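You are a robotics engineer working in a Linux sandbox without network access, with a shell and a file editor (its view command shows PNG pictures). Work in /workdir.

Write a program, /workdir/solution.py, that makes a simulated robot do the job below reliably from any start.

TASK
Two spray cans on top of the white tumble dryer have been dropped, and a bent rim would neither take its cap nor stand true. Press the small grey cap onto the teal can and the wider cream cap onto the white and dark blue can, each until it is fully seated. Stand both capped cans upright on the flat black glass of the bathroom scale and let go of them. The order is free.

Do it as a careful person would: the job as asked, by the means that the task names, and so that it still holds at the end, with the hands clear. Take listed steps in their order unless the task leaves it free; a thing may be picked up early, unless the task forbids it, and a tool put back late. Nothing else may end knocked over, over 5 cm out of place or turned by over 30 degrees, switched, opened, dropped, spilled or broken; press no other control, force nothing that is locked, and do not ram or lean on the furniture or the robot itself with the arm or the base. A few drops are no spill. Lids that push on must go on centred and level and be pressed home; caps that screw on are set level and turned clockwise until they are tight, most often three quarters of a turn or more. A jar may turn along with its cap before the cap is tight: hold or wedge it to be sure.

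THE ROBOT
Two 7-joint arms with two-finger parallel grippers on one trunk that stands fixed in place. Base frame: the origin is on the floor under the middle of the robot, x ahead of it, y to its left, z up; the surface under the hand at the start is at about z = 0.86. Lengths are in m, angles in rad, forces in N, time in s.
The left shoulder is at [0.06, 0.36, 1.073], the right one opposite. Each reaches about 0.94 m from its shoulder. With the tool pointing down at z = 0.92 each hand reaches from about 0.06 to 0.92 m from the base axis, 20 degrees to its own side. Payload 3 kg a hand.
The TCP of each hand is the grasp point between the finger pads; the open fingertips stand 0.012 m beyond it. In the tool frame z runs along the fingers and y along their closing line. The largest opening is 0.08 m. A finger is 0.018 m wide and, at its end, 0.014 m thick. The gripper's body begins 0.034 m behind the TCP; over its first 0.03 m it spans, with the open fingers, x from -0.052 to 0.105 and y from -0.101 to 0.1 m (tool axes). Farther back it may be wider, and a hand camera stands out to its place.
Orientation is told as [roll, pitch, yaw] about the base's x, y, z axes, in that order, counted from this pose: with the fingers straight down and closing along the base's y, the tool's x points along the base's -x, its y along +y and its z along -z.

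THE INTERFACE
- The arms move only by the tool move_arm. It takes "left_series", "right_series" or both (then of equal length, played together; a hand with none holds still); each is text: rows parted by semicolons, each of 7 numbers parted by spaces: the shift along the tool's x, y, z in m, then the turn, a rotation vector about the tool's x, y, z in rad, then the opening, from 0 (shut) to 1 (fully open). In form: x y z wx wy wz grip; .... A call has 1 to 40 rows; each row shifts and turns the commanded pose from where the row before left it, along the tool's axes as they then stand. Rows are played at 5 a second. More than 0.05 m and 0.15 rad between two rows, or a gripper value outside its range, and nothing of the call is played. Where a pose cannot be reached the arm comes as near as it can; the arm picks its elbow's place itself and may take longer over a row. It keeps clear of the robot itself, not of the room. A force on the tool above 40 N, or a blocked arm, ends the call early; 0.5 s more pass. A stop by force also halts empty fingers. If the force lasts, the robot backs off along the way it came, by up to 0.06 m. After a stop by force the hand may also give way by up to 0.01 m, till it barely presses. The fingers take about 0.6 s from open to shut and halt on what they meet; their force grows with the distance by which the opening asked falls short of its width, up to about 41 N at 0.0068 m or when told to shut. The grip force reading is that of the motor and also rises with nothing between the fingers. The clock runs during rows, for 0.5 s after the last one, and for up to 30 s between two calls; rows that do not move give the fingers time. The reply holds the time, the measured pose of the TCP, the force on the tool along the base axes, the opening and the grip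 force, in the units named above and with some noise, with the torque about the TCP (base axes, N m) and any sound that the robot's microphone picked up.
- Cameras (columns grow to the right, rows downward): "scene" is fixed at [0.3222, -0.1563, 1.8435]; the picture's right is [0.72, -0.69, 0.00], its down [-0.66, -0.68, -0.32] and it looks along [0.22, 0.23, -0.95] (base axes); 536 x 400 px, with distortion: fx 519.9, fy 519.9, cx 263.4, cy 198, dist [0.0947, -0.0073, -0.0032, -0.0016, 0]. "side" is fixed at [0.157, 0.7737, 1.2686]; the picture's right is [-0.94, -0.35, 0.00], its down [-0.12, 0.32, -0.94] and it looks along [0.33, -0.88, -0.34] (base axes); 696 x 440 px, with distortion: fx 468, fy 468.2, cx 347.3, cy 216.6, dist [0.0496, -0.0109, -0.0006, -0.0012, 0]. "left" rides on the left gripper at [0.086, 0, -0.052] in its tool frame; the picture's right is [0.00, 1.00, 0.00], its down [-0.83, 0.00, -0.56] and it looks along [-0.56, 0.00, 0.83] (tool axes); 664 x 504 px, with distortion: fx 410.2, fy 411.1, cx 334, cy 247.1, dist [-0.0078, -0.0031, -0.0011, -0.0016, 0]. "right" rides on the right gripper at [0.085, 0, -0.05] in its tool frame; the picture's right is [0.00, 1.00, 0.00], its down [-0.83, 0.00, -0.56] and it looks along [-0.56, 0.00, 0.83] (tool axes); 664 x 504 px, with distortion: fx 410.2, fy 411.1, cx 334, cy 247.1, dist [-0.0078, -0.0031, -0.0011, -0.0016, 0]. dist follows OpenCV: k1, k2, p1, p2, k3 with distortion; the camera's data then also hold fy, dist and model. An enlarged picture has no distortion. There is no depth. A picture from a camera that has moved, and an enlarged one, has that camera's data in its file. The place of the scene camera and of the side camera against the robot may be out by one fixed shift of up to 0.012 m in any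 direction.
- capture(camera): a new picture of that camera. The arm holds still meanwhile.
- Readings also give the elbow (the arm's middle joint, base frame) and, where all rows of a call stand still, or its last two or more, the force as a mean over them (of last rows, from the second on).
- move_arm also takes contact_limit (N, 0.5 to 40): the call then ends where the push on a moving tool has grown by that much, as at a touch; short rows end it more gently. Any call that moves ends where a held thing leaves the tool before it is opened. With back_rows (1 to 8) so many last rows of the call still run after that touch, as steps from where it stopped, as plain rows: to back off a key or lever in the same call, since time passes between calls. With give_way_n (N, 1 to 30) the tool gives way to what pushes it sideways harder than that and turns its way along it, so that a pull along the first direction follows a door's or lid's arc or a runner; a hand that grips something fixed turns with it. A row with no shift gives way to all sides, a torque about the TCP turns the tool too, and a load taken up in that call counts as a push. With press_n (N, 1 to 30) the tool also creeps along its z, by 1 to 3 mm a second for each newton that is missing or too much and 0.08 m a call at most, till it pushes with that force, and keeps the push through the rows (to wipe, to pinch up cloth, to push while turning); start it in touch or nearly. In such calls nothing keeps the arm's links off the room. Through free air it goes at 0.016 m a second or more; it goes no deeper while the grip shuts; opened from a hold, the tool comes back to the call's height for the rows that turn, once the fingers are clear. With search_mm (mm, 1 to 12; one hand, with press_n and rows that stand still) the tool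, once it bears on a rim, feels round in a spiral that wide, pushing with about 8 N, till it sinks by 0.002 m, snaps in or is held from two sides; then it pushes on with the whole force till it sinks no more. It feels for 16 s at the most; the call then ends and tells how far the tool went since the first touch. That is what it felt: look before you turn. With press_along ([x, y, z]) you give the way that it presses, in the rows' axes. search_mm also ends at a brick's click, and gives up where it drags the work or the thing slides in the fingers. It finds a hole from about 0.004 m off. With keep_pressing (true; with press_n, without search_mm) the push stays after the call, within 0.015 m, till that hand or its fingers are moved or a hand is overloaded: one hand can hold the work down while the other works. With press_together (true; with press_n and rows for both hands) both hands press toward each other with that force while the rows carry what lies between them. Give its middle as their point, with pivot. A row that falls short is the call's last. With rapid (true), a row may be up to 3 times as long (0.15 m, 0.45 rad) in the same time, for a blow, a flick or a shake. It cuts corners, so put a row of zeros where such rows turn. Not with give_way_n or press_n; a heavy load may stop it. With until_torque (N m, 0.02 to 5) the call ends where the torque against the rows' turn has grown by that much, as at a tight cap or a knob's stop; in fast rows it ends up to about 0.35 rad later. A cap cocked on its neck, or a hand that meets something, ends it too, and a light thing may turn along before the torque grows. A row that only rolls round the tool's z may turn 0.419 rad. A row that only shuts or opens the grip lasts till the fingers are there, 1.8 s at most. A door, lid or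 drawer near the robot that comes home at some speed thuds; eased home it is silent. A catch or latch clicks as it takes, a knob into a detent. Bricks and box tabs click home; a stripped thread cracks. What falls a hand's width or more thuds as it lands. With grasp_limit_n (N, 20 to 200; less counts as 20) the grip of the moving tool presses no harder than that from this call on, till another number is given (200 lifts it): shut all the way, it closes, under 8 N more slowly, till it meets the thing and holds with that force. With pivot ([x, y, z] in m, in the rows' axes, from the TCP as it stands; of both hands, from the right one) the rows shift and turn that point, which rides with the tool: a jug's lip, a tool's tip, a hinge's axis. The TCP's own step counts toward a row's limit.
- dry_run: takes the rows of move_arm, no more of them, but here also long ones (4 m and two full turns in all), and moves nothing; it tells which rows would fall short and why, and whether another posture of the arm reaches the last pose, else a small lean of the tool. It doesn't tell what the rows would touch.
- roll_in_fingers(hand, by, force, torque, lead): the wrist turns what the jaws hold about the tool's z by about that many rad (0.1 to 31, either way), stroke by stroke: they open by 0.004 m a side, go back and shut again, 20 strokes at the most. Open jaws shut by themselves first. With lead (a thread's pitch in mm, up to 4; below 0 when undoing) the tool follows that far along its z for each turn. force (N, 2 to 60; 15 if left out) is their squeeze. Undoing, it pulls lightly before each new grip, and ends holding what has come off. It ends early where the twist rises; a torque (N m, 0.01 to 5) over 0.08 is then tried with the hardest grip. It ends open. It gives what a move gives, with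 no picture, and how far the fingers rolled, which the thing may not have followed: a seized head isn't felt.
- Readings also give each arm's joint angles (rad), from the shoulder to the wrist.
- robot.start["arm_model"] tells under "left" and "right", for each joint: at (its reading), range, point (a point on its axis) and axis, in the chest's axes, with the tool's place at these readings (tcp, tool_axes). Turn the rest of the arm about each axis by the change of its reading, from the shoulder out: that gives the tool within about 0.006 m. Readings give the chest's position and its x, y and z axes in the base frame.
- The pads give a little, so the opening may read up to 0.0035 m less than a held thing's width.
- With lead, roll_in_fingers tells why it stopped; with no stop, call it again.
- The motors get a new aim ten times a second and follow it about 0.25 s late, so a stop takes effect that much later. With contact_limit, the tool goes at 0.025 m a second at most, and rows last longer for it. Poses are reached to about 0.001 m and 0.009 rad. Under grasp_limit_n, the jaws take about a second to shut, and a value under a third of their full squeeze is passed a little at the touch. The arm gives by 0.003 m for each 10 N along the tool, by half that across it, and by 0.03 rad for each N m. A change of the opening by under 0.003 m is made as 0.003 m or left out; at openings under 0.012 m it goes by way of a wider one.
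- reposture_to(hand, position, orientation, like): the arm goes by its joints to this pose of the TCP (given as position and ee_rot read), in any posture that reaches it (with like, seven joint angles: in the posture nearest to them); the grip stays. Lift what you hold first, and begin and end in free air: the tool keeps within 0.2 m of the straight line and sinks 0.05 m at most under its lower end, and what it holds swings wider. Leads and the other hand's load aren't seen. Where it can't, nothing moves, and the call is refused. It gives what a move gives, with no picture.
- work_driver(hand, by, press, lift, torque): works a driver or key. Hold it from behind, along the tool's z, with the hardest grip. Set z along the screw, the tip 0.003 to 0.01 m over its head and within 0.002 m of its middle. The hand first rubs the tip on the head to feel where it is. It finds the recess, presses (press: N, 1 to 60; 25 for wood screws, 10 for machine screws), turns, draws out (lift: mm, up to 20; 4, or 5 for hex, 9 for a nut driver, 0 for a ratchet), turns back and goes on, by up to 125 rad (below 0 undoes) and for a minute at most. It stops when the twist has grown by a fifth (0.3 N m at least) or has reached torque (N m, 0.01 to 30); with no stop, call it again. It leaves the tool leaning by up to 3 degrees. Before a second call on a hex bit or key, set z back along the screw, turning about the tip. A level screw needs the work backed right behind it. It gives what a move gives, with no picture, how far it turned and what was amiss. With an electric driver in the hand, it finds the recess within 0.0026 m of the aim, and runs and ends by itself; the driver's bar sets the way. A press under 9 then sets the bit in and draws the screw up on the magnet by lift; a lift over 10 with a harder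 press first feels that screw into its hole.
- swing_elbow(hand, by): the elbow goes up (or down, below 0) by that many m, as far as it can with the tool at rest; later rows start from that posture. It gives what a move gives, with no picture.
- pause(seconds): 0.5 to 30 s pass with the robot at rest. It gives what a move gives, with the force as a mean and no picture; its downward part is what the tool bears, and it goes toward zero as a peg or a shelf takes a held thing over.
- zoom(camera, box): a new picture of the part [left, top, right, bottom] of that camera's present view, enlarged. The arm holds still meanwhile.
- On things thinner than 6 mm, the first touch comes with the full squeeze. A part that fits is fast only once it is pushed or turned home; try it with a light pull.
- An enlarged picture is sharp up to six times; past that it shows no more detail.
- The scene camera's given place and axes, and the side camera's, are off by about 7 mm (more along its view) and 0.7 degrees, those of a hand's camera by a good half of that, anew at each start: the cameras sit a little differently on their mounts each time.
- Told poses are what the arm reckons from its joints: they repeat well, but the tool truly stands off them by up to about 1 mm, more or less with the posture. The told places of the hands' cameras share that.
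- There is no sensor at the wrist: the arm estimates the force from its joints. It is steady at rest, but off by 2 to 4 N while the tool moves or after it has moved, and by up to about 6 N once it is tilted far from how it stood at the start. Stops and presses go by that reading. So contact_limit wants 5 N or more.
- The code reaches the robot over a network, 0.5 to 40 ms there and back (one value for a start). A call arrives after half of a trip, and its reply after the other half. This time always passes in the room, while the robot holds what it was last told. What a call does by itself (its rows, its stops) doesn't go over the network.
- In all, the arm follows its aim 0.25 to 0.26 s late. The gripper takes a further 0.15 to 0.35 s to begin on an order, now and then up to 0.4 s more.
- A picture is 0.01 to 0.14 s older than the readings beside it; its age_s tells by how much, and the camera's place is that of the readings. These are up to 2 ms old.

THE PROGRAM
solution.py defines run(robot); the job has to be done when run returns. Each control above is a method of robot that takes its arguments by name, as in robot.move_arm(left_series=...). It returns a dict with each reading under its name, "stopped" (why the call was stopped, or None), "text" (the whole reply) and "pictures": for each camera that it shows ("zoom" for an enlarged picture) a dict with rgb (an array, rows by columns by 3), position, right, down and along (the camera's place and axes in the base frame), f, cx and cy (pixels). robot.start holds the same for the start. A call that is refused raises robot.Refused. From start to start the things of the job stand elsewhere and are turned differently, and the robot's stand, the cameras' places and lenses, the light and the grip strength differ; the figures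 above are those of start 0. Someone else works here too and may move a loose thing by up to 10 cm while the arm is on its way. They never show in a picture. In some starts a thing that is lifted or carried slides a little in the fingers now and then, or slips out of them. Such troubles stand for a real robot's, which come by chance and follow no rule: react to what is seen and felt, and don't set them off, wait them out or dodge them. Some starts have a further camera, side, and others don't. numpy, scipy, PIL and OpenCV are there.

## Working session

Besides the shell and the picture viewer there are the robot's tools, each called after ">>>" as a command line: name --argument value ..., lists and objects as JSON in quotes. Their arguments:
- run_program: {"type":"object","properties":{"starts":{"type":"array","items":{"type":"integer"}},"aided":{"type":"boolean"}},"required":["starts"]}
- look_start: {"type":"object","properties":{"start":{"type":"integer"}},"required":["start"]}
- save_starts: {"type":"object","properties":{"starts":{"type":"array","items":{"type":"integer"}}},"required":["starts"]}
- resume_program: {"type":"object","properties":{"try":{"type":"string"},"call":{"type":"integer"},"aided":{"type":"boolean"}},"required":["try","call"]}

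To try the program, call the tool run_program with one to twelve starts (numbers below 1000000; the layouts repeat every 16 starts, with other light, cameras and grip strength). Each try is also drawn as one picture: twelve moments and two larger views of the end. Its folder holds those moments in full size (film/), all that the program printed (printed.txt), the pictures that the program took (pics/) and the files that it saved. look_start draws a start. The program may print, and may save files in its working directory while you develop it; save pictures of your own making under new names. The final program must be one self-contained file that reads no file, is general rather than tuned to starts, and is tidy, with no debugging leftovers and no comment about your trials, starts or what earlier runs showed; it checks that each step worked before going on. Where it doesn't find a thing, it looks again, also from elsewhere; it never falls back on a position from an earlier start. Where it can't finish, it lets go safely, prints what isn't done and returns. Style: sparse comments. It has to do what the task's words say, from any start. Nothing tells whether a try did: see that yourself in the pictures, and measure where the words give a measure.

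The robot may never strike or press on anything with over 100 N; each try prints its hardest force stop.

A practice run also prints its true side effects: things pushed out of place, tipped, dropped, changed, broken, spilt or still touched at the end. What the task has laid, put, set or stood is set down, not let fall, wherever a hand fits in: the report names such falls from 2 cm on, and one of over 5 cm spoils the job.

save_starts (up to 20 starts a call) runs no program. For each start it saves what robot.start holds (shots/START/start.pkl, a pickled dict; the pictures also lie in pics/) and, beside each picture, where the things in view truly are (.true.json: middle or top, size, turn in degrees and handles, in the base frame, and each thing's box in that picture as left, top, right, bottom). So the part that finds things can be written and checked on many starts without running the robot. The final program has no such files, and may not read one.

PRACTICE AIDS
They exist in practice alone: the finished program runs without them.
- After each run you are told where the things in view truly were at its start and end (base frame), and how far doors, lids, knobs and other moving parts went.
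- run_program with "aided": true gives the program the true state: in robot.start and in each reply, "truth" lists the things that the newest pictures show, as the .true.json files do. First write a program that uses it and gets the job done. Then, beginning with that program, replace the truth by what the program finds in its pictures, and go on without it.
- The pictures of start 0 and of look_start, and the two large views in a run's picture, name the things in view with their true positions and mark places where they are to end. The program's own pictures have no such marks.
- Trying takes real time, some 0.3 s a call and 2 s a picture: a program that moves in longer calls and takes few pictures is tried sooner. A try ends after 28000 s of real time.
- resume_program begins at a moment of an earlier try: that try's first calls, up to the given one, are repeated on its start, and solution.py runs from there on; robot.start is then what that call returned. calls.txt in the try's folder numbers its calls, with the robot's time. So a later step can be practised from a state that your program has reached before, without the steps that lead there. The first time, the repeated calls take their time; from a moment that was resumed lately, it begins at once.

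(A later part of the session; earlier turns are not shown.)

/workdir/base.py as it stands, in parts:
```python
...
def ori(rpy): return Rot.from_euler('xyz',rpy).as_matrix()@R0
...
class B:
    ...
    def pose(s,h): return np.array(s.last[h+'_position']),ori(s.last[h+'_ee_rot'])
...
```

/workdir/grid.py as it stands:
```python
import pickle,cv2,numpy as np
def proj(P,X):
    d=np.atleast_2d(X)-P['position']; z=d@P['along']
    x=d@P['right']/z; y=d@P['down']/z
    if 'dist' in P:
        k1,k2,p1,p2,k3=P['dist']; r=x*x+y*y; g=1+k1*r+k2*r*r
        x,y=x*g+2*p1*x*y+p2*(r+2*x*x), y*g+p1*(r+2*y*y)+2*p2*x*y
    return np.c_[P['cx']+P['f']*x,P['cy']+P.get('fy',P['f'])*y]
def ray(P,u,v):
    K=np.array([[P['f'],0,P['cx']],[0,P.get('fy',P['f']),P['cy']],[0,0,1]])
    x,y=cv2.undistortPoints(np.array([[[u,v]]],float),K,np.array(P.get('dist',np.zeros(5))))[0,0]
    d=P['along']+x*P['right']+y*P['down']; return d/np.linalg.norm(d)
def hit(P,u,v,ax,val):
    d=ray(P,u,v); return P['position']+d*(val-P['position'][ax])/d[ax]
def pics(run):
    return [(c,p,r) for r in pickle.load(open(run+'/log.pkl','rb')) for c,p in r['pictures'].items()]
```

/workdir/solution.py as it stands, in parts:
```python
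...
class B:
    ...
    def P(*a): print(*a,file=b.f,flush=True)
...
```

```bash
mkdir -p /workdir/src; cd /workdir; cat > src/kin.py <<'E'
import numpy as np
from scipy.spatial.transform import Rotation as Rot

UP = np.array([0.0, 0.0, 1.0])
DOWN_TOOL = np.diag([-1.0, 1.0, -1.0])
HANDS = ("right", "left")


def unit(v):
    return v / (np.linalg.norm(v, axis=-1, keepdims=True) + 1e-12)


def turn(rotvec):
    rotvec = np.asarray(rotvec, float)
    return Rot.from_rotvec(rotvec.reshape(-1, 3)).as_matrix().reshape(rotvec.shape[:-1] + (3, 3))


def hand_balls():
    """The gripper as balls (x, y, z, radius) in the tool frame, without its fingers."""
    balls = [(0, y, -0.056, 0.024) for y in np.linspace(-0.081, 0.081, 9)]
    balls += [(0, y, -0.084, 0.029) for y in np.linspace(-0.077, 0.077, 7)]
    balls += [(x, y, -0.042, 0.009) for x in (-0.013, 0.013) for y in (-0.094, -0.03, 0, 0.03, 0.094)]
    balls += [(-0.04, y, z, 0.015) for y in (-0.007, 0.007) for z in (-0.053, -0.074)]
    balls += [(0.094, 0, -0.066, 0.021), (0.068, 0, -0.08, 0.012), (0.046, 0, -0.091, 0.012)]
    balls += [(x, y, -0.128, 0.024) for x in (-0.02, 0.02) for y in (-0.074, -0.05, 0.05, 0.074)]
    balls += [(0, 0, -0.125, 0.047), (0, 0, -0.155, 0.047)]
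    return np.array(balls)


def finger_balls(gap):
    return np.array([(0, s * (gap / 2 + y), z, r) for s in (-1, 1)
                     for y, z, r in ((0.007, 0.003, 0.0105), (0.009, -0.01, 0.011), (0.018, -0.025, 0.013))])


class Arm:
    """Kinematics of one arm, for many postures at a time."""

    def __init__(self, start, hand):
        model = start["arm_model"][hand]
        chest, axes = np.array(start["chest position"]), np.array(start["chest axes"])
        self.side = 1 if hand == "left" else -1
        self.at = np.array(model["at"])
        self.low, self.high = np.array(model["range"]).T
        self.point = np.array(model["point"]) @ axes + chest
        self.axis = unit(np.array(model["axis"]) @ axes)
        self.tcp = np.array(model["tcp"]) @ axes + chest
        self.tool = Rot.from_matrix((np.array(model["tool_axes"]) @ axes).T).as_matrix()
        self.shoulder, elbow, wrist = self.point[1], self.point[3], self.point[4]
        fore = self.axis[4] * np.sign(self.axis[4] @ (wrist - elbow))
        inner, out = -self.side * self.axis[5], self.tool[:, 2]
        across = self.tcp - wrist - out * (out @ (self.tcp - wrist))
        links = [(2, self.point[2] * k + self.shoulder * (1 - k), 0.085) for k in (0.3, 0.65)]
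        links += [(2, elbow, 0.1)] + [(3, wrist - k * fore, 0.07) for k in (0.34, 0.28, 0.22)]
        links += [(4, wrist - a * fore + b * inner, r) for a, b, r in (
            (0.18, 0.04, 0.055), (0.14, 0.07, 0.045), (0.1, 0.085, 0.042), (0.055, 0.09, 0.045),
            (0, 0.08, 0.058), (0, 0.035, 0.054))]
        links += [(5, wrist + a * across + b * out, r) for a, b, r in (
            (0, 0, 0.06), (0.5, 0, 0.055), (1, 0.015, 0.052), (1, -0.02, 0.052), (1, -0.05, 0.054))]
        self.link = np.array([k for k, _, _ in links])
        self.centre = np.array([c for _, c, _ in links])
        self.radius = np.array([r for _, _, r in links])

    def frames(self, q):
        rots, shifts = [], []
        rot, shift = np.eye(3)[None], np.zeros((1, 3))
        for j in range(7):
            step = turn((q[:, j] - self.at[j])[:, None] * self.axis[j])
            shift = shift + (rot @ (self.point[j] - step @ self.point[j])[..., None])[..., 0]
            rot = rot @ step
            rots.append(rot)
            shifts.append(shift)
        return np.stack(rots, 1), np.stack(shifts, 1)

    def balls(self, q):
        rots, shifts = self.frames(q)
        return (rots[:, self.link] @ self.centre[..., None])[..., 0] + shifts[:, self.link]

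    def solve(self, q, p, rot, rounds, pull=0.0):
        """Least joint motion from q toward the poses; gives the joints and what is missing."""
        q = q.copy()
        for _ in range(rounds):
            rots, shifts = self.frames(q)
            tcp = rots[:, 6] @ self.tcp + shifts[:, 6]
            axis = (rots @ self.axis[..., None])[..., 0]
            point = (rots @ self.point[..., None])[..., 0] + shifts
            jac = np.concatenate([np.cross(axis, tcp[:, None] - point), 0.3 * axis], 2)
            twist = Rot.from_matrix(rot @ (rots[:, 6] @ self.tool).transpose(0, 2, 1)).as_rotvec()
            error = np.concatenate([p - tcp, 0.3 * twist], 1)
            ease = 0.15 * (np.maximum(0, self.low + 0.3 - q) - np.maximum(0, q - self.high + 0.3))
            ease[:, 2] += pull * (0.15 - q[:, 2])
            rest = error - (ease[:, None] @ jac)[:, 0]
            gain = np.linalg.solve(jac.transpose(0, 2, 1) @ jac + 3e-4 * np.eye(6), rest[..., None])
            step = ease + (jac @ gain)[..., 0]
            step /= np.maximum(1, np.abs(step).max(1, keepdims=True) / 0.4)
            q = np.clip(q + step, self.low, self.high)
            q[:, 3] = np.maximum(q[:, 3], 0.55)
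        return q, np.linalg.norm(error, axis=1)
E
cat > t1.py <<'E'
import sys; sys.path.insert(0,'src')
from kin import *
from grid import *
from base import ori
import re
ims=[]
for s,c in((5,'scene'),(14,'scene'),(13,'side'),(3,'side')):
    d=pickle.load(open(f'shots/{s}/start.pkl','rb')); P=d['pictures'][c]; im=cv2.resize(P['rgb'][...,::-1],None,fx=1.5,fy=1.5)
    for h in HANDS:
        a=Arm(d,h); B=a.balls(np.array([d[h+'_joint angles']]))[0]
        hb=np.vstack([hand_balls(),finger_balls(0.08)]); B=np.vstack([B,hb[:,:3]@ori(d[h+'_ee_rot']).T+d[h+'_position']]); r=np.r_[a.radius,hb[:,3]]
        z=(B-P['position'])@P['along']; m=np.zeros(im.shape[:2],np.uint8)
        for (u,v),k,zz in zip(proj({k:v for k,v in P.items() if k!='dist'},B)*1.5,r*P['f']*1.5/z,z):
            if zz>0.1: cv2.circle(m,(int(u),int(v)),int(k),1,-1)
        cv2.drawContours(im,cv2.findContours(m,1,1)[0],-1,(0,0,255),1)
    c=np.zeros((660,900,3),np.uint8); im=im[:660,:900]; c[:im.shape[0],:im.shape[1]]=im; ims.append(c)
cv2.imwrite('m.png',np.vstack([np.hstack(ims[:2]),np.hstack(ims[2:])]))
# IK prediction against a logged trace
d=pickle.load(open('shots/0/start.pkl','rb')); a=Arm(d,'right')
rows=[]
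for l in open('runs/004_start32/printed.txt'):
    m=re.search(r't [\d.]+ (\[.*?\]) (\[.*?\]).* q (\[.*?\])',l)
    if m: rows.append([np.array(eval(x)) for x in m.groups()])
from scipy.spatial.transform import Slerp
np.set_printoptions(precision=2,suppress=True)
for (p0,r0,q0),(p1,r1,q1) in zip(rows,rows[1:]):
    q=q0[None]; S=Slerp([0,1],Rot.from_matrix([ori(r0),ori(r1)]))
    for t in np.linspace(0,1,12)[1:]: q,e=a.solve(q,(p0+(p1-p0)*t)[None],S([t]).as_matrix(),3)
    print(q1,q[0]-q1,e.round(4))
E
python3 t1.py
```

```text
[ 0.45  0.05  0.21  2.02 -0.01  1.07 -0.24] [ 0.02 -0.   -0.02  0.    0.    0.    0.  ] [0.]
[ 0.45  0.06  0.21  2.04 -0.02  1.04 -0.24] [ 0.  0. -0.  0. -0.  0.  0.] [0.]
[ 0.45  0.07  0.21  2.04 -0.02  1.03 -0.24] [ 0. -0. -0.  0. -0.  0.  0.] [0.]
[ 0.45  0.07  0.21  2.05 -0.02  1.02 -0.24] [-0. -0.  0.  0.  0. -0. -0.] [0.]
[ 0.44  0.05  0.21  1.99 -0.01  1.12 -0.24] [ 0. -0. -0.  0. -0. -0. -0.] [0.]
[ 0.7   0.49  0.32  1.4  -0.15  1.28  0.12] [ 0. -0. -0.  0.  0. -0.  0.] [0.]
[ 0.65  0.59 -0.1   2.04 -0.12 -0.1  -2.94] [-0.41  0.04  0.33 -0.15 -1.15  0.17  0.93] [0.]
[ 0.33  0.36 -0.02  1.83  0.32  0.38 -3.59] [-0.35  0.02  0.37  0.01 -0.3  -0.02  0.2 ] [0.]
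[ 0.14  0.39  0.18  1.85  0.18  0.31 -3.5 ] [-0.  0.  0.  0. -0.  0.  0.] [0.]
[ 0.14  0.4   0.18  1.84  0.17  0.32 -3.5 ] [-0.11  0.01  0.11  0.   -0.11 -0.    0.07] [0.]
[ 0.16  0.42  0.17  1.81  0.15  0.33 -3.48] [-0.1   0.01  0.1   0.01 -0.1  -0.01  0.07] [0.]
[ 0.1   0.39  0.22  1.78  0.1   0.39 -3.43] [-0.03  0.    0.03  0.   -0.03 -0.    0.02] [0.]
[ 0.74  0.42  0.05  1.71 -0.4   0.45 -2.56] [ 0.02 -0.   -0.03  0.    0.02 -0.   -0.01] [0.]
```

View /workdir/m.png

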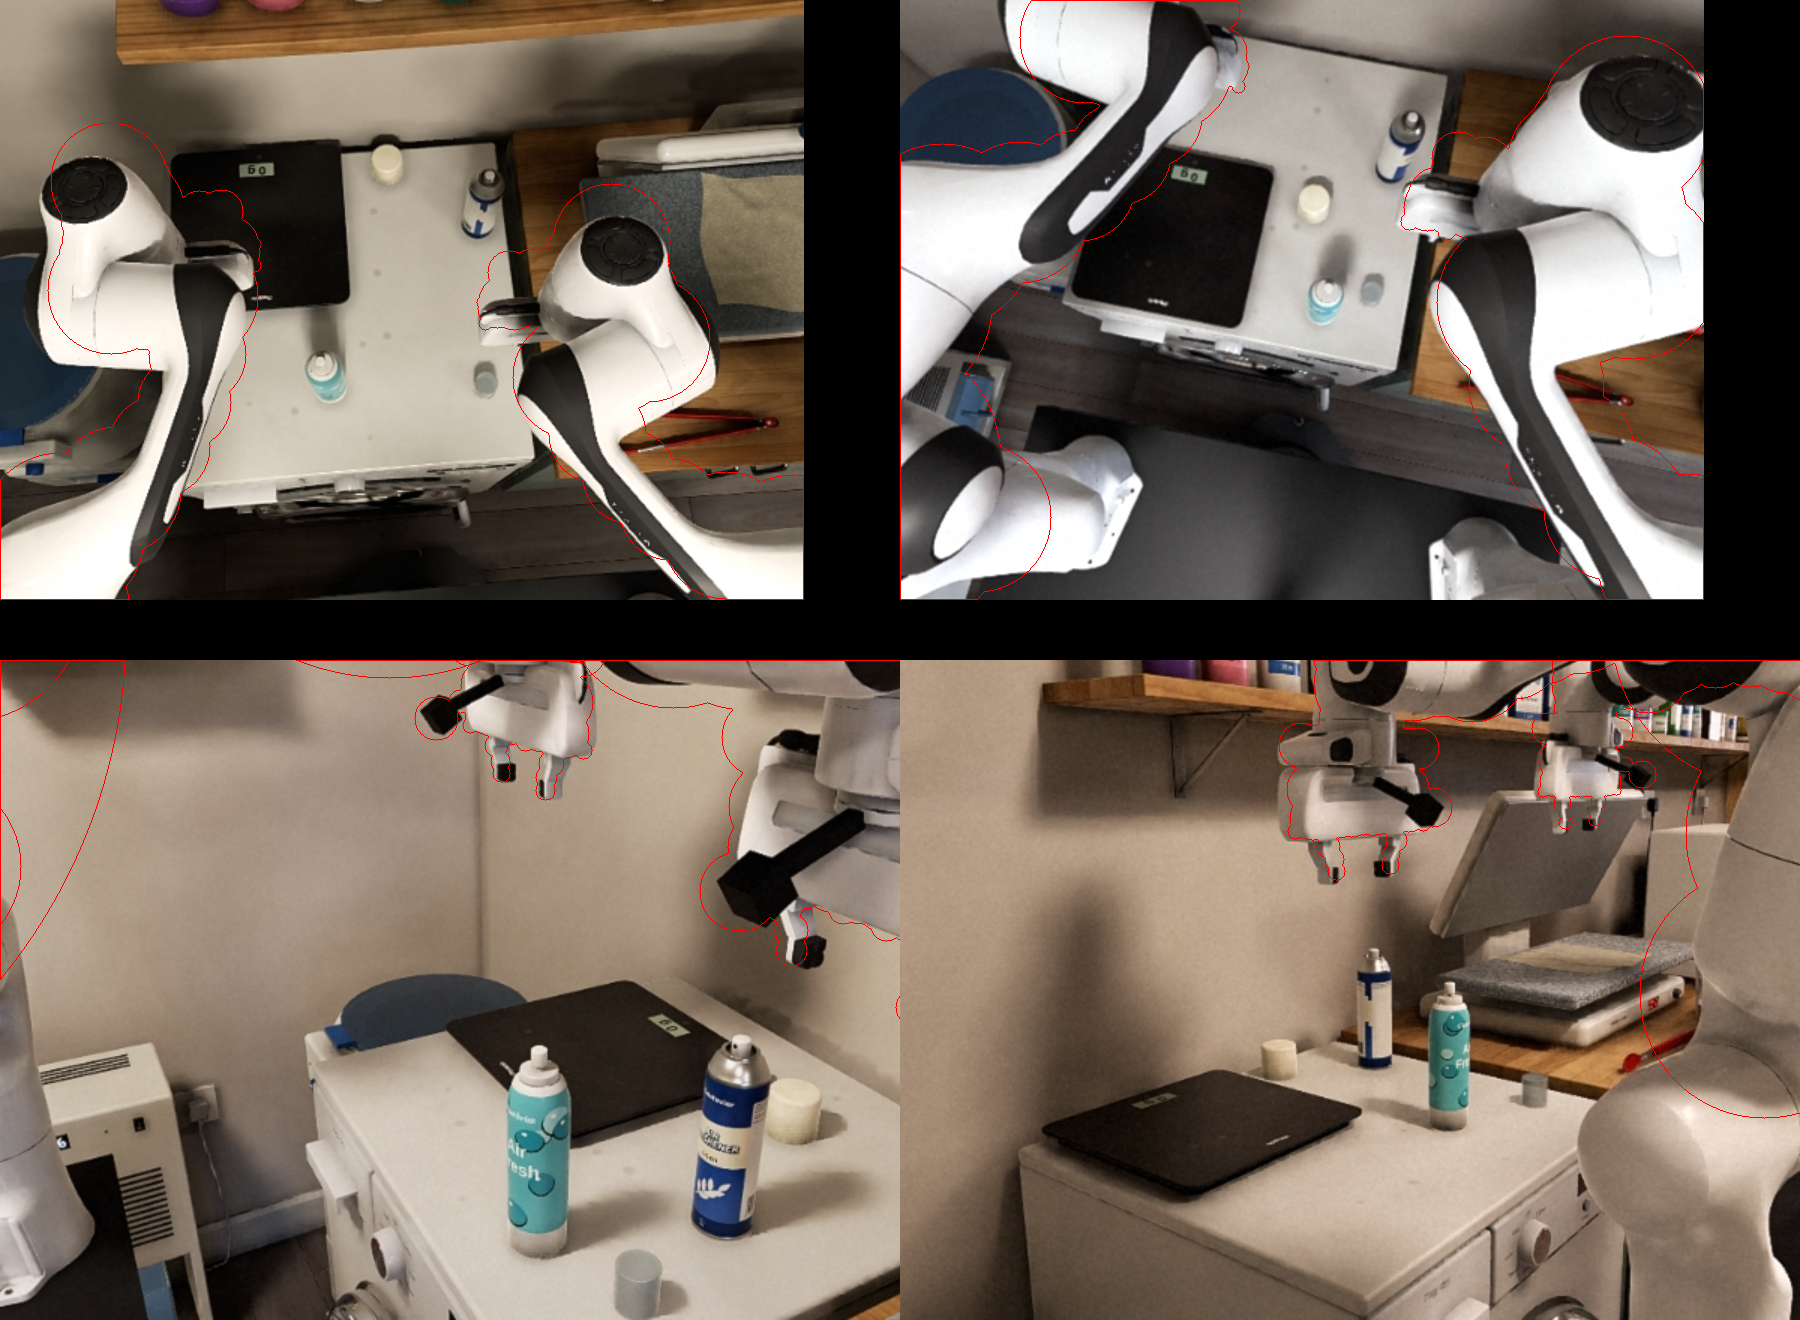

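```bash
cd /workdir; python3 - <<'E'
s=open('src/kin.py').read()
s=s.replace("""        self.link = np.array(""","""        links += [(5, wrist + a * across - 0.025 * inner, r) for a, r in ((0, 0.056), (0.5, 0.042))]
        self.link = np.array(""")
s=s.replace("self.low + 0.3 - q) - np.maximum(0, q - self.high + 0.3))","self.low + 0.2 - q) - np.maximum(0, q - self.high + 0.2))")
s=s.replace("def solve(self, q, p, rot, rounds, pull=0.0):\n        \"\"\"Least joint motion from q toward the poses; gives the joints and what is missing.\"\"\"\n        q = q.copy()\n","def solve(self, q, poses, rounds):\n        \"\"\"Least joint motion from q toward the poses; gives the joints and what is missing.\"\"\"\n        p, rot = poses[:, :3], tool_axes(poses)\n")
s=s.replace("            ease[:, 2] += pull * (0.15 - q[:, 2])\n","")
s=s.replace("""def hand_balls():""",'''def heading(yaw):
    yaw = np.asarray(yaw, float)
    return np.stack([np.cos(yaw), np.sin(yaw), 0 * yaw], -1)


def tool_axes(pose):
    """A pose is (x, y, z, yaw, lean): the fingers lean toward the yaw and close on a level line."""
    ahead, lean = heading(pose[..., 3]), pose[..., 4:5]
    return np.stack([-ahead * np.cos(lean) - UP * np.sin(lean), np.cross(UP, ahead),
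                     ahead * np.sin(lean) - UP * np.cos(lean)], -1)


def shifted(pose, shift):
    return pose + np.r_[shift, 0, 0]


def hand_balls():''')
s=s.replace('''            step = turn((q[:, j] - self.at[j])[:, None] * self.axis[j])
''','''            angle, k = (q[:, j] - self.at[j])[:, None, None], np.cross(np.eye(3), self.axis[j])
            step = np.eye(3) + np.sin(angle) * k + (1 - np.cos(angle)) * (k @ k)
''')
s=s.replace('''            twist = Rot.from_matrix(rot @ (rots[:, 6] @ self.tool).transpose(0, 2, 1)).as_rotvec()
''','''            twist = 0.5 * np.cross(rots[:, 6] @ self.tool, rot, axis=1).sum(2)
''')
s=s.replace('''def turn(rotvec):
    rotvec = np.asarray(rotvec, float)
    return Rot.from_rotvec(rotvec.reshape(-1, 3)).as_matrix().reshape(rotvec.shape[:-1] + (3, 3))
''','''def turn(rotvec):
    return Rot.from_rotvec(rotvec).as_matrix()
''')
open('src/kin.py','w').write(s)
E
cat > src/world.py <<'E'
import copy
from kin import *

# Outlines as (height, radius) from the foot up.
SHAPES = {
    "teal can": [(0, 0.027), (0.150, 0.027), (0.166, 0.0225), (0.172, 0.019), (0.172, 0.0165),
                 (0.180, 0.0165), (0.180, 0.007), (0.199, 0.007)],
    "blue can": [(0, 0.0285), (0.162, 0.0285), (0.183, 0.016), (0.183, 0.008), (0.195, 0.008)],
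    "grey cap": [(0, 0.019), (0.041, 0.019)],
    "cream cap": [(0, 0.0285), (0.052, 0.0285)],
}
CAP_OF = {"teal can": "grey cap", "blue can": "cream cap"}
CAN_OF = {cap: can for can, cap in CAP_OF.items()}
SEAT = {"teal can": 0.1724, "blue can": 0.164}
SHOULDER = {"teal can": 0.150, "blue can": 0.162}
DRYER_HALF = np.array([0.29, 0.30])
SCALE_HALF, SCALE_HEIGHT = 0.15, 0.024
# Boxes to keep off, from the middle of the dryer's top: counter, press, wall, shelf and its bracket.
FURNITURE = np.array([
    [(-0.33, -2, -1), (0.31, -0.32, 0.04)], [(-0.33, -2, 0), (-0.1, -0.72, 0.25)],
    [(-0.15, -1.1, 0), (0.31, -0.40, 0.13)], [(0.08, -1.1, 0), (0.31, -0.41, 0.32)],
    [(0.02, -1.1, 0.3), (0.31, -0.41, 0.52)], [(0.31, -2, -1), (1, 2, 2)],
    [(0.11, -2, 0.545), (0.31, 0.19, 1.5)], [(0.15, -0.025, 0.49), (0.31, 0.005, 0.55)],
    [(0.23, -0.025, 0.43), (0.31, 0.005, 0.5)]])
FLOOR_SLACK = 0.02


def radius_of(name):
    return SHAPES[name][0][1]


def height_of(name):
    return SHAPES[name][-1][0]


def box_distance(points, low, high):
    out = np.abs(points - (np.add(low, high) / 2).astype(points.dtype)) - (np.subtract(high, low) / 2)
    x, y, z = out[..., 0], out[..., 1], out[..., 2]
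    inside = np.minimum(np.maximum(np.maximum(x, y), z), 0)
    return np.sqrt(np.maximum(x, 0) ** 2 + np.maximum(y, 0) ** 2 + np.maximum(z, 0) ** 2) + inside


def cylinder_distance(points, foot, axis, radius, length):
    offset = points - foot
    along = offset @ axis
    out = np.sqrt(np.maximum(np.einsum("...i,...i", offset, offset) - along ** 2, 0)) - radius
    along = np.abs(along - length / 2) - length / 2
    return np.hypot(np.maximum(out, 0), np.maximum(along, 0)) + np.minimum(np.maximum(out, along), 0)


class Place:
    """Where a round thing is: the middle of its foot (a cap's open end) and its axis."""

    def __init__(self, foot, axis=UP):
        self.foot, self.axis = np.array(foot, float), np.array(axis, float)

    def at(self, height):
        return self.foot + height * self.axis

    @property
    def upright(self):
        return self.axis[2] > 0.9

    @property
    def lying(self):
        return abs(self.axis[2]) < 0.5


class Slab:
    """A level rectangle: the middle of its top and its turn."""

    def __init__(self, top, yaw):
        self.top, self.yaw = np.array(top, float), yaw
        self.axes = turn(yaw * UP)

    def local(self, points):
        return (points - self.top) @ self.axes

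    def point(self, x, y):
        return self.top + self.axes @ (x, y, 0)


class World:
    """What is known of the room. A seated cap is part of its can."""

    def __init__(self):
        self.dryer = self.scale = None
        self.places = {}
        self.capped = set()

    def after(self, name, place):
        """The world as it would be with the thing at that place (None: lifted out)."""
        other = copy.copy(self)
        other.places = {n: p for n, p in self.places.items() if n != name}
        other.capped = set(self.capped)
        if place is not None:
            other.places[name] = place
        return other

    def after_capping(self, can):
        other = self.after(CAP_OF[can], None)
        other.capped.add(can)
        return other

    def height(self, name):
        return SEAT[name] + height_of(CAP_OF[name]) if name in self.capped else height_of(name)

    def solids(self, name):
        if name in CAN_OF:
            return [(radius_of(name), height_of(name))]
        neck = radius_of(CAP_OF[name]) if name in self.capped else 0.017
        return [(radius_of(name), SEAT[name]), (neck, self.height(name))]

    def off_scale(self, points):
        """Level distance from the scale's edge, below 0 over the scale."""
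        flat = self.scale.local(points) * (1, 1, 0)
        return box_distance(flat, (-SCALE_HALF, -SCALE_HALF, -1), (SCALE_HALF, SCALE_HALF, 1))

    def floor(self, point):
        return self.scale.top[2] if self.off_scale(point) < 0 else self.dryer.top[2]

    def on_glass(self, name):
        place = self.places[name]
        x, y, _ = self.scale.local(place.foot)
        return place.upright and -0.1 < x < 0.063 and abs(y) < 0.11

    def finished(self, can):
        return can in self.capped and can in self.places and self.on_glass(can)

    def room_distance(self, points):
        local = self.dryer.local(points)
        distance = box_distance(local, (*-DRYER_HALF, -1), (*DRYER_HALF, 0))
        scale = box_distance(self.scale.local(points), (-SCALE_HALF, -SCALE_HALF, -1), (SCALE_HALF, SCALE_HALF, 0))
        distance = np.minimum(distance, scale)
        distance += np.clip(2 * distance, 0, FLOOR_SLACK)
        for low, high in FURNITURE:
            distance = np.minimum(distance, box_distance(local, low, high))
        return distance

    def things_distance(self, points, skip=()):
        distance = np.ones(points.shape[:-1])
        for name, place in self.places.items():
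            if name not in skip:
                for radius, length in self.solids(name):
                    distance = np.minimum(distance, cylinder_distance(points, place.foot, place.axis, radius, length))
        return distance
E
cat > src/plan.py <<'E'
from collections import namedtuple
from world import *

# A grip's angle is the hand's lean when the held thing stands upright.
STANDING_GRIPS = np.radians([0, 15, -15, -25, -35, -45, -55])
FALLEN_GRIPS = np.radians([35, 45, 55, -65, -75, 90, -90, 125, 140, -125, -140])
GRIPS = np.r_[STANDING_GRIPS, FALLEN_GRIPS]
PALM = 0.0295
NARROW, ROOMY = 0.006, 0.035
CARRY_GAP = 0.009
NO_WAY = 100.0

Hold = namedtuple("Hold", "name foot axis")
Step = namedtuple("Step", "cost name hand grip pick put goal")


def grip_height(world, name, grip):
    """How far from its foot a thing is taken, so that the palm stays off it; nan where it cannot be."""
    sin, cos = np.abs(np.sin(grip)), np.maximum(np.abs(np.cos(grip)), 1e-3)
    if name in CAP_OF and name not in world.capped:
        height = np.max([h - (PALM - r * sin) / cos for h, r in SHAPES[name][1:]], 0)
        height = np.maximum(height, SHOULDER[name] - 0.02)
        return np.where((height < SHOULDER[name] + 0.003) & (np.abs(grip) < 1.6), height, np.nan)
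    cap = CAP_OF.get(name, name)
    depth = np.clip((PALM - radius_of(cap) * sin) / cos, 0.009, 0.4 * height_of(cap))
    return np.where(np.cos(grip) > -0.01, world.height(name) - depth, depth if cap == name else np.nan)


def hold_of(world, name, grip):
    axis = np.array([-np.sin(grip), 0, -np.cos(grip)])
    return Hold(name, -grip_height(world, name, grip) * axis, axis)


def held_place(hold, position, axes):
    return Place(position + axes @ hold.foot, axes @ hold.axis)


def load_balls(world, hold):
    across = np.cross(hold.axis, (0, 1, 0))
    ring = [np.cos(a) * across + np.sin(a) * np.array([0, 1, 0]) for a in np.arange(10) * np.pi / 5] + [np.zeros(3)]
    levels = np.linspace(0.004, world.height(hold.name) - 0.004, 2 if hold.name in CAN_OF else 5)
    return np.array([(*(hold.foot + h * hold.axis + (radius_of(hold.name) - 0.003) * d), 0.004)
                     for h in levels for d in ring])


def path_length(path):
    step = np.diff(path, axis=-2)
    return np.linalg.norm(step[..., :3], axis=-1) + 0.12 * np.linalg.norm(step[..., 3:], axis=-1)


def resample(corners, count):
    corners = np.array(corners)
    run = np.r_[0, np.cumsum(path_length(corners) + 1e-9)]
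    marks = np.linspace(0, run[-1], count)
    return np.stack([np.interp(marks, run, corners[:, k]) for k in range(5)], 1)


class Planner:
    """Finds grips, places and paths that both arms can do without touching anything."""

    def __init__(self, start):
        self.arms = {hand: Arm(start, hand) for hand in HANDS}
        self.park = {"right": np.array([0.33, -0.40, 1.30, 0.85, 0.0]),
                     "left": np.array([0.33, 0.56, 1.30, -0.85, 0.0])}
        self.hub = {"right": np.array([0.44, -0.14, 1.20, 0.5, 0.0]),
                    "left": np.array([0.44, 0.22, 1.20, -0.35, 0.0])}
        self.posture, self.parked = {}, {}
        for hand, arm in self.arms.items():
            self.posture[hand] = self.follow(hand, arm.at, start_pose(start, hand), self.hub[hand][None])[0][0]
            q = self.follow(hand, self.posture[hand], self.hub[hand], self.park[hand][None])[0]
            balls, radii = self.body(hand, q, self.park[hand][None], hand_balls()[::3] + (0, 0, 0, 0.015))
            self.parked[hand] = balls[0], radii
        self.known = {}

    def follow(self, hand, q, start, goals):
        q = np.tile(q, (len(goals), 1))
        for share in np.linspace(0, 1, 10)[1:]:
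            q, miss = self.arms[hand].solve(q, start + share * (goals - start), 8 if share == 1 else 1)
        return q, miss

    def body(self, hand, q, poses, tool):
        arm = self.arms[hand]
        carried = poses[:, None, :3] + tool[:, :3] @ tool_axes(poses).transpose(0, 2, 1)
        return np.concatenate([arm.balls(q), carried], 1), np.r_[arm.radius, tool[:, 3]]

    def fixed_gap(self, world, hand, balls, radii):
        """Room between the body and the furniture or the parked arm; the arm's links count as thicker."""
        links = len(self.arms[hand].radius)
        gap = (world.room_distance(balls) - radii).min(1)
        centres, sizes = self.parked[HANDS[hand == "right"]]
        some = np.r_[:links, links:len(radii):4]
        flat = balls[:, some]
        apart = (flat ** 2).sum(-1)[..., None] + (centres ** 2).sum(-1) - 2 * flat @ centres.T
        return np.minimum(gap, (np.sqrt(np.maximum(apart, 0)) - sizes - radii[some, None]).min((1, 2)) - 0.02)

    def strain(self, hand, q):
        arm = self.arms[hand]
        spare = np.minimum(q - arm.low, arm.high - q).min(1)
        return 4 * np.maximum(0, 0.3 - spare) + 1.5 * np.maximum(0, 0.95 - q[:, 3]) + 0.3 * np.abs(q[:, 4])

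    def ways(self, world, name, place, grips):
        """Every pose of either hand that holds the thing at that place and that the room allows."""
        key = (name, name in world.capped, len(grips), *np.round(place.foot / 0.004), *np.round(place.axis, 1),
               *np.round(world.scale.top / 0.01))
        if key not in self.known:
            self.known[key] = {hand: self.hand_ways(world, hand, name, place, grips) for hand in HANDS}
        return self.known[key]

    def hand_ways(self, world, hand, name, place, grips):
        arm = self.arms[hand]
        bearing = np.arctan2(*(place.foot - arm.shoulder)[1::-1])
        if place.lying:
            yaws = np.arctan2(place.axis[1], place.axis[0]) + np.pi * np.arange(-2, 3)
        else:
            yaws = bearing - arm.side * np.arange(-1.8, 4.0, 0.26)
        yaw, index = [a.ravel() for a in np.meshgrid(yaws, np.arange(len(grips)))]
        pitch = np.arctan2(heading(yaw) @ place.axis, place.axis[2])
        lean = (grips[index] - pitch + np.pi) % (2 * np.pi) - np.pi
        poses = np.c_[place.foot + grip_height(world, name, grips[index])[:, None] * place.axis, yaw, lean]
        wrist = poses[:, :3] - 0.207 * tool_axes(poses)[..., 2]
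        keep = (np.abs(lean) < 1.6) & (np.linalg.norm(wrist - arm.shoulder, axis=1) < 0.79)
        keep &= np.abs(-arm.side * (yaw - bearing) - 1.0) < 3.2
        poses, index = poses[keep], index[keep]
        q, miss = self.follow(hand, self.posture[hand], self.hub[hand], poses)
        keep = (miss < 0.001) & (np.minimum(q - arm.low, arm.high - q).min(1) > 0.08) & (q[:, 3] > 0.62)
        poses, index, q = poses[keep], index[keep], q[keep]
        balls, radii = self.body(hand, q, poses, np.r_[hand_balls(), finger_balls(opening_for(name))])
        raised = poses + (0, 0, 0.06, 0, 0)
        q_up, miss = arm.solve(q, raised, 5)
        gap = np.minimum(self.fixed_gap(world, hand, balls, radii),
                         self.fixed_gap(world, hand, *self.body(hand, q_up, raised, hand_balls())))
        cost = self.strain(hand, q) + 0.8 * np.abs(poses[:, 4]) ** 1.5
        cost += 0.06 * np.abs(poses[:, 3] - bearing) + 0.3 * np.abs(q[:, 2] - self.posture[hand][2])
        keep = (gap > NARROW) & (miss < 0.001)
        return index[keep], poses[keep], balls[keep], radii, gap[keep], cost[keep]

    def rated(self, world, name, place, grips, skip=()):
        """For each hand and grip: the poses at that place, with their costs, cheapest first."""
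        result = {}
        for hand, (index, poses, balls, radii, gap, cost) in self.ways(world, name, place, grips).items():
            if len(index):
                gap = np.minimum(gap, (world.things_distance(balls, (name, *skip)) - radii).min(1))
                cost = cost + 5 * np.maximum(0, 1 - gap / ROOMY) ** 2
                for k in np.argsort(cost):
                    if gap[k] > NARROW:
                        result.setdefault((hand, index[k]), []).append((cost[k], poses[k]))
        return result

    def transfers(self, world, name, goals, skip=()):
        """Ways to take a thing to one of the goals (a place and its own cost), cheapest first."""
        here = world.places[name]
        fallen = not (here.upright and all(goal.upright for goal, _ in goals))
        grips = GRIPS if fallen or (name in CAP_OF and name not in world.capped) else STANDING_GRIPS
        picks = self.rated(world, name, here, grips)
        steps = []
        for goal, extra in goals if picks else ():
            for (hand, k), puts in self.rated(world, name, goal, grips, skip).items():
                for first, pick in picks.get((hand, k), [])[:3]:
                    for second, put in puts[:3]:
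                        cost = first + second + extra + 0.15 * abs(put[3] - pick[3])
                        steps.append(Step(cost, name, hand, grips[k], pick, put, goal))
        return sorted(steps, key=lambda step: step.cost)

    def cappings(self, world, can):
        cap = CAP_OF[can]
        if cap not in world.places or not world.places[can].upright:
            return []
        return self.transfers(world, cap, [(Place(world.places[can].at(SEAT[can])), 0)], skip=(can,))

    def free(self, world, name, place):
        middle = place.at(np.linspace(0, world.height(name), 5)[:, None])
        return world.things_distance(middle, (name,)).min() - radius_of(name)

    def weighings(self, world, can):
        goals = []
        for x in (-0.075, -0.02, 0.035):
            for y in (-0.08, 0, 0.08):
                goal = Place(world.scale.point(x, y))
                if self.free(world, can, goal) > 0.04:
                    goals.append((goal, 1.5 * np.linalg.norm(goal.foot - world.places[can].foot)))
        return self.transfers(world, can, goals)

    def asides(self, world, name):
        """Ways to put a thing down on a free part of the dryer, stood up or turned if it has fallen."""
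        here, goals = world.places[name], []
        for x in (-0.2, -0.11, -0.02, 0.07):
            for y in (-0.21, -0.12, -0.03, 0.08, 0.2):
                foot = world.dryer.point(x, y)
                places = [Place(foot)] if here.axis[2] > -0.5 else []
                if not here.upright and name in CAN_OF:
                    places += [Place(foot + radius_of(name) * UP - heading(a) * height_of(name) / 2, heading(a))
                               for a in np.pi + np.array([0.6, -0.5, -1.6, 1.7, np.pi])]
                if world.off_scale(foot) > 0.06:
                    goals += [(p, np.linalg.norm(foot - here.foot) + 20 * max(0, 0.1 - self.free(world, name, p))
                               + 1.5 * p.lying) for p in places if self.free(world, name, p) > 0.04]
        return self.transfers(world, name, goals)

    def progress(self, world, can, deep):
        """The next steps for one can, each with the cost of finishing that can and, if deep, the other."""
        if can not in world.places or world.finished(can):
            return []
        steps = []
        if can not in world.capped:
            steps = self.cappings(world, can)
            if not steps:
                return []
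            world = world.after_capping(can)
            if world.finished(can):
                return steps
        moves = self.weighings(world, can)
        other = [name for name in CAP_OF if name != can and not world.finished(name)]
        if deep and other:
            later = {}
            for move in moves:
                if id(move.goal) not in later:
                    after = self.progress(world.after(can, move.goal), other[0], False)
                    later[id(move.goal)] = min(after[0].cost, 20) if after else 20
            moves = sorted((m._replace(cost=m.cost + later[id(m.goal)]) for m in moves), key=lambda m: m.cost)
        if not steps:
            return moves
        return [step._replace(cost=step.cost + (moves[0].cost if moves else 30)) for step in steps]

    def choices(self, world):
        """Steps that get the job on, best first; then steps that make room for it."""
        yield from sorted((s for can in CAP_OF for s in self.progress(world, can, True)), key=lambda s: s.cost)[:60]
        steps = []
        for name in world.places:
            if world.finished(name):
                continue
            options, gain = self.asides(world, name), {}
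            for step in options:
                if id(step.goal) not in gain and len(gain) < 8:
                    after = world.after(name, step.goal)
                    gain[id(step.goal)] = min([NO_WAY] + [
                        s.cost for can in CAP_OF for s in self.progress(after, can, False)[:1]])
            steps += [s._replace(cost=s.cost + gain[id(s.goal)] + 3 * (name in CAP_OF)) for s in options
                      if gain.get(id(s.goal), NO_WAY) < NO_WAY]
        yield from sorted(steps, key=lambda s: s.cost)[:60]

    def route(self, world, hand, q, candidates, hold=None, opening=0.08, skip=(), count=40):
        """The best of the candidate paths with the joints at its end, or None."""
        paths = np.array([resample(corners, count) for corners in candidates])
        tool = np.r_[hand_balls(), finger_balls(opening)]
        if hold:
            tool, skip = np.r_[tool, load_balls(world, hold)], (hold.name, *skip)
        q, joints, worst = np.tile(q, (len(paths), 1)), [], np.zeros(len(paths))
        for k in range(count):
            q, miss = self.arms[hand].solve(q, paths[:, k], 3)
            joints.append(q)
            worst = np.maximum(worst, miss * (k > 0))
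        joints = np.stack(joints, 1)
        balls, radii = self.body(hand, joints.reshape(-1, 7), paths.reshape(-1, 5), tool)
        gap = np.minimum(self.fixed_gap(world, hand, balls, radii), (world.things_distance(balls, skip) - radii).min(1))
        gap = gap.reshape(len(paths), count)
        cost = path_length(paths).sum(1) + 3 * (np.maximum(0, 1 - gap / ROOMY) ** 2).mean(1)
        cost += np.maximum(0, 1 - gap.min(1) / ROOMY) ** 2 + 0.3 * self.strain(hand, q)
        cost[(worst > 0.003) | (gap.min(1) < np.minimum(NARROW - 0.002, gap[:, 0] - 0.001))] = NO_WAY
        best = np.argmin(cost)
        return None if cost[best] >= NO_WAY else (np.array(candidates[best]), q[best])

    def over(self, world, hand, start, goal):
        """Candidate paths that go up, across and down."""
        paths = []
        for level in world.dryer.top[2] + np.array([0.26, 0.29, 0.33]):
            up, down = start.copy(), goal.copy()
            up[2], down[2] = max(level, start[2]), max(level, goal[2])
            middle = (up + down) / 2
            paths.append([start, up, down, goal])
            paths.append([start, up, np.r_[(middle[:2] + self.hub[hand][:2]) / 2, middle[2:]], down, goal])
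            paths.append([start, up, np.r_[self.hub[hand][:2], level + 0.02, middle[3], 0], down, goal])
            paths.append([start, up, np.r_[self.hub[hand][:2], level + 0.02, start[3], 0],
                          np.r_[self.hub[hand][:2], level + 0.02, goal[3], 0], down, goal])
        return paths

    def along(self, world, hold, start, goal):
        """Candidate paths that keep an upright can just above whatever is under it."""
        line = goal[:2] - start[:2]
        aside = unit(np.array([-line[1], line[0]]))
        paths = []
        for share, off in [(0.5, 0)] + [(s, o) for s in (0.1, 0.5, 0.9) for o in (-0.16, -0.1, -0.05, 0.05, 0.1, 0.16)]:
            via = start + share * (goal - start) + np.r_[off * aside, 0, 0, 0]
            path = resample([start, via, goal], 40)
            foot = path[:, :3] + tool_axes(path) @ hold.foot
            if (np.abs(world.dryer.local(foot)[5:, :2]) < DRYER_HALF - 0.02).all():
                floor = world.dryer.top[2] + SCALE_HEIGHT * np.clip((0.07 - world.off_scale(foot)) / 0.025, 0, 1)
                path[:, 2] += floor + CARRY_GAP - foot[:, 2]
                paths.append(np.r_[[start], path])
        return paths

    def carry(self, world, hand, q, hold, start, goal):
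        """A path that ends with the held thing just above its goal."""
        if hold.name in CAP_OF and abs(goal[4] - start[4]) < 0.3:
            paths = self.along(world, hold, start, goal)
        else:
            paths = self.over(world, hand, start, goal)
        return self.route(world, hand, q, paths, hold, 2 * radius_of(hold.name)) if paths else None

    def next_step(self, world, joints, poses):
        """The best step whose whole path is clear, from the arms' present joints and poses."""
        tried = set()
        for step in self.choices(world):
            key = (step.name, step.hand, step.grip, id(step.goal), round(step.pick[3] / 0.5), round(step.put[3] / 0.5))
            if key in tried:
                continue
            tried.add(key)
            hand, opening = step.hand, opening_for(step.name)
            paths = self.over(world, hand, poses[hand], step.pick)
            there = self.route(world, hand, joints[hand], paths, opening=opening, skip=(step.name,))
            if there:
                hold = hold_of(world, step.name, step.grip)
                if self.carry(world, hand, there[1], hold, step.pick, hover_for(world, step)):
                    return step
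        return None


def opening_for(name):
    return min(0.08, 2 * radius_of(name) + 0.024)


def seats(world, step):
    return step.name in CAN_OF and step.goal.foot[2] > world.dryer.top[2] + 0.1


def hover_for(world, step):
    if seats(world, step):
        can = CAN_OF[step.name]
        return shifted(step.put, (height_of(can) - SEAT[can] + 0.018) * UP)
    return shifted(step.put, CARRY_GAP * UP)


def start_pose(reading, hand):
    return np.r_[reading[hand + "_position"], reading[hand + "_ee_rot"][2], -reading[hand + "_ee_rot"][1]]
E
cat > lay.py <<'E'
import sys,json,glob,pickle; sys.path.insert(0,'src')
from plan import *
NAMES={'air freshener bottle':'teal can','air freshener can':'blue can','air freshener cap':'grey cap','lid':'cream cap'}
DXY={0:(0,0),1:(.1,0),2:(.05,0),3:(.05,0),4:(.1,0),5:(.05,0),6:(.05,0),7:(.05,.05),8:(.05,0),9:(0,0),10:(0,.05),11:(.05,.05),12:(.05,0),13:(.1,0),14:(.05,.05),15:(0,.05)}
def mk(dxy,scale,pos):
    w=World(); w.dryer=Slab([0.59+dxy[0],0.11+dxy[1],0.85],0); w.scale=Slab([*scale,0.874],0)
    for n,p in pos.items(): w.places[n]=Place([*p,0.85])
    return w
def layout(s):
    th={}
    for f in glob.glob(f'shots/{s%16}/pics/*.true.json'):
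        for t in json.load(open(f))['things']: th[t['name']]=t
    sc=np.array(th['bathroom scale pan']['top'][:2])+(0.018,0)
    pos={NAMES[n]:t['centre'][:2] for n,t in th.items() if n in NAMES}
    pos.setdefault('cream cap',sc+(0.1,-0.23))
    return mk(DXY[s%16],sc,pos)
def synth(seed):
    r=np.random.default_rng(seed); dxy=np.array([r.choice([0,.05,.1],p=[.3,.5,.2]),r.choice([0,.05],p=[.7,.3])])
    while True:
        sc=np.array([r.uniform(.46,.73),r.choice([.24,r.uniform(.17,.29)])])+dxy
        pos={'grey cap':np.array([.42,-.12])+dxy,'cream cap':sc+(0.1,-0.23),'teal can':np.array([r.uniform(.34,.58),r.uniform(-.14,.14)])+dxy,'blue can':np.array([r.uniform(.45,.81),r.uniform(-.145,.05)])+dxy}
        if r.random()<0.4:
            n=r.choice(list(pos)); a=r.uniform(0,6.28); pos[n]=pos[n]+r.uniform(.04,.1)*np.array([np.cos(a),np.sin(a)])
        w=mk(dxy,sc,pos); P=np.array([p.foot for p in w.places.values()])
        D=np.linalg.norm(P[:,None]-P,axis=2)+np.eye(4)
        if D.min()>0.075 and w.off_scale(P).min()>0.03 and (np.abs(w.dryer.local(P)[:,:2])<DRYER_HALF-0.03).all() and P[:,0].max()<0.89: return w
def simulate(pl,w):
    out=[]
    for it in range(8):
        if all(w.finished(c) for c in CAP_OF): return True,out
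        st=pl.next_step(w,pl.posture,pl.hub)
        if st is None: return False,out
        out.append('%s%s %s %d y%.1f>%.1f c%.1f'%(st.name[:1]+st.name[-3:],'^' if seats(w,st) else '>' if w.off_scale(st.goal.foot)<0 else '~',st.hand[0],round(np.degrees(st.grip)),st.pick[3],st.put[3],st.cost))
        w=w.after_capping(CAN_OF[st.name]) if seats(w,st) else w.after(st.name,st.goal)
    return False,out
if __name__=='__main__':
    import time
    st=pickle.load(open('shots/0/start.pkl','rb'))
    for s in map(int,sys.argv[1:]):
        t=time.time(); pl=Planner(st); ok,out=simulate(pl,layout(s) if s<16 else synth(s))
        print(s,'OK' if ok else 'FAIL','%.0fs'%(time.time()-t),' | '.join(out),flush=True)
E
export OMP_NUM_THREADS=1; (python3 lay.py $(seq 0 7) > a.txt 2>&1 & python3 lay.py $(seq 8 15) > b.txt 2>&1; wait); cat a.txt b.txt
```

```text
0 OK 3s gcap^ r 0 y1.1>1.2 c4.3 | tcan> l 0 y-0.7>-0.6 c4.1 | ccap^ r -35 y1.6>2.4 c3.6 | bcan> r -35 y2.4>2.4 c2.1
1 OK 2s gcap^ l -15 y-1.6>-0.7 c3.4 | tcan> l 0 y-0.4>-0.2 c1.6 | ccap^ l 15 y-1.0>-1.2 c1.0 | bcan> r 0 y0.4>0.5 c0.6
2 OK 2s gcap^ r 0 y1.1>0.9 c2.1 | tcan> l 0 y-0.6>-0.7 c1.8 | ccap^ r 15 y-0.5>0.4 c1.5 | bcan> r 15 y0.4>0.8 c0.9
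3 OK 3s gcap^ r 0 y1.1>1.0 c4.5 | tcan> l 15 y-0.6>-0.1 c4.3 | ccap^ l -45 y-3.8>-3.5 c3.9 | bcan> l -25 y-3.7>-3.4 c1.6
4 OK 3s gcap^ r 0 y1.0>0.8 c2.0 | tcan> l 0 y-0.6>-0.7 c1.8 | ccap^ r 15 y0.0>0.3 c1.3 | bcan> r 15 y0.6>0.7 c0.9
5 OK 3s gcap^ l 0 y-1.1>-1.0 c4.8 | tcan> l 15 y-0.2>-0.1 c4.5 | ccap^ l -45 y-3.3>-3.2 c3.8 | bcan> r -25 y3.4>3.3 c1.6
6 OK 2s ccap^ r -35 y2.8>2.9 c4.8 | bcan> r -35 y2.9>3.0 c3.2 | gcap^ l 15 y-0.9>-1.1 c1.2 | tcan> r 0 y0.4>0.5 c0.6
7 OK 7s gcap^ r 0 y0.9>0.7 c2.1 | tcan> l 0 y-0.5>-0.1 c1.2 | ccap^ l -25 y-3.3>-0.9 c1.9 | bcan> l 0 y-0.4>-0.3 c0.5
8 OK 5s gcap^ l 15 y-0.9>-0.9 c1.6 | tcan> l 0 y-0.6>-0.6 c1.1 | ccap^ r 15 y-0.5>0.5 c1.3 | bcan> l 0 y-0.5>-0.5 c0.7
9 FAIL 11s gcap^ l 15 y-0.9>-1.1 c2.3 | tcan> l 0 y-0.8>-0.7 c1.4
10 OK 3s ccap^ l -35 y-1.5>-3.2 c4.5 | bcan> r -35 y3.0>3.2 c2.8 | gcap^ l 0 y-1.2>-1.1 c0.6 | tcan> l 0 y-0.5>-0.5 c0.3
11 FAIL 9s gcap^ r 0 y1.2>0.8 c5.3 | tcan> l 15 y-0.6>-0.0 c5.0
12 OK 3s ccap^ r 15 y1.2>0.6 c3.2 | bcan> r 0 y0.6>0.7 c2.8 | gcap^ l -25 y-1.4>-0.9 c2.3 | tcan> l 0 y-0.9>-0.8 c0.5
13 OK 2s ccap^ l -25 y-3.8>-2.0 c3.0 | bcan> l 0 y-0.4>-0.3 c1.5 | gcap^ r 0 y1.5>1.2 c1.0 | tcan> l 0 y-0.7>-0.5 c0.7
14 OK 2s gcap^ l -25 y-1.9>-0.8 c4.2 | tcan> l 0 y-0.8>-0.7 c1.8 | ccap^ r 15 y0.4>0.4 c1.3 | bcan> r 15 y0.7>0.6 c1.0
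15 OK 2s gcap^ r 0 y1.2>0.4 c4.5 | tcan> l 15 y-0.6>-0.0 c4.1 | ccap^ l -45 y-3.5>-1.9 c3.1 | bcan> l 15 y-0.6>-0.3 c0.7
```

```bash
cd /workdir; cat > t2.py <<'E'
from lay import *
np.set_printoptions(precision=3,suppress=True,linewidth=170)
st=pickle.load(open('shots/0/start.pkl','rb'))
for s in map(int,sys.argv[1:]):
    pl=Planner(st); w=layout(s) if s<16 else synth(s)
    while True:
        t=pl.next_step(w,pl.posture,pl.hub)
        if t is None or all(w.finished(c) for c in CAP_OF): break
        w=w.after_capping(CAN_OF[t.name]) if seats(w,t) else w.after(t.name,t.goal)
    print(s,w.dryer.top,w.scale.top,{n:p.foot for n,p in w.places.items()},w.capped)
    for i,t in enumerate(pl.choices(w)):
        if i>5: break
        h=t.hand
        a=pl.route(w,h,pl.posture[h],pl.over(w,h,pl.hub[h],t.pick),opening=opening_for(t.name),skip=(t.name,))
        print(t.name,h,round(t.cost,2),t.pick,t.put,a is not None, a and pl.carry(w,h,a[1],hold_of(w,t.name,t.grip),t.pick,hover_for(w,t)) is not None)
E
OMP_NUM_THREADS=1 python3 t2.py 9 11
```

```text
9 [0.59 0.11 0.85] [0.542 0.24  0.874] {'blue can': array([0.518, 0.034, 0.85 ]), 'cream cap': array([0.642, 0.01 , 0.85 ]), 'teal can': array([0.467, 0.16 , 0.874])} {'teal can'}
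cream cap left 0.79 [ 0.642  0.01   0.881 -0.822 -0.262] [ 0.518  0.034  1.045 -0.639 -0.262] False None
cream cap left 0.81 [ 0.642  0.01   0.881 -0.822 -0.262] [ 0.518  0.034  1.045 -0.899 -0.262] False None
cream cap left 0.83 [ 0.642  0.01   0.881 -0.822 -0.262] [ 0.518  0.034  1.045 -0.379 -0.262] False None
cream cap left 0.96 [ 0.642  0.01   0.883 -0.822 -0.436] [ 0.518  0.034  1.047 -0.639 -0.436] False None
cream cap left 0.99 [ 0.642  0.01   0.883 -0.822 -0.436] [ 0.518  0.034  1.047 -0.379 -0.436] False None
cream cap right 1.02 [ 0.642  0.01   0.883  0.326 -0.436] [ 0.518  0.034  1.047 -0.049 -0.436] False None
11 [0.64 0.16 0.85] [0.761 0.29  0.874] {'blue can': array([ 0.708, -0.005,  0.85 ]), 'cream cap': array([0.861, 0.06 , 0.85 ]), 'teal can': array([0.686, 0.37 , 0.874])} {'teal can'}
cream cap left 3.93 [ 0.861  0.06   0.886 -3.758 -0.611] [ 0.708 -0.005  1.05  -3.653 -0.611] False None
cream cap left 4.14 [ 0.861  0.06   0.886 -3.758 -0.611] [ 0.708 -0.005  1.05  -2.353 -0.611] False None
cream cap left 4.14 [ 0.861  0.06   0.886 -3.758 -0.611] [ 0.708 -0.005  1.05  -2.093 -0.611] False None
cream cap left 4.66 [ 0.861  0.06   0.891 -4.018 -0.96 ] [ 0.708 -0.005  1.055 -2.353 -0.96 ] False None
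cream cap left 4.71 [ 0.861  0.06   0.889 -4.018 -0.785] [ 0.708 -0.005  1.053 -2.613 -0.785] False None
cream cap left 4.72 [ 0.861  0.06   0.889 -4.018 -0.785] [ 0.708 -0.005  1.053 -2.093 -0.785] False None
```

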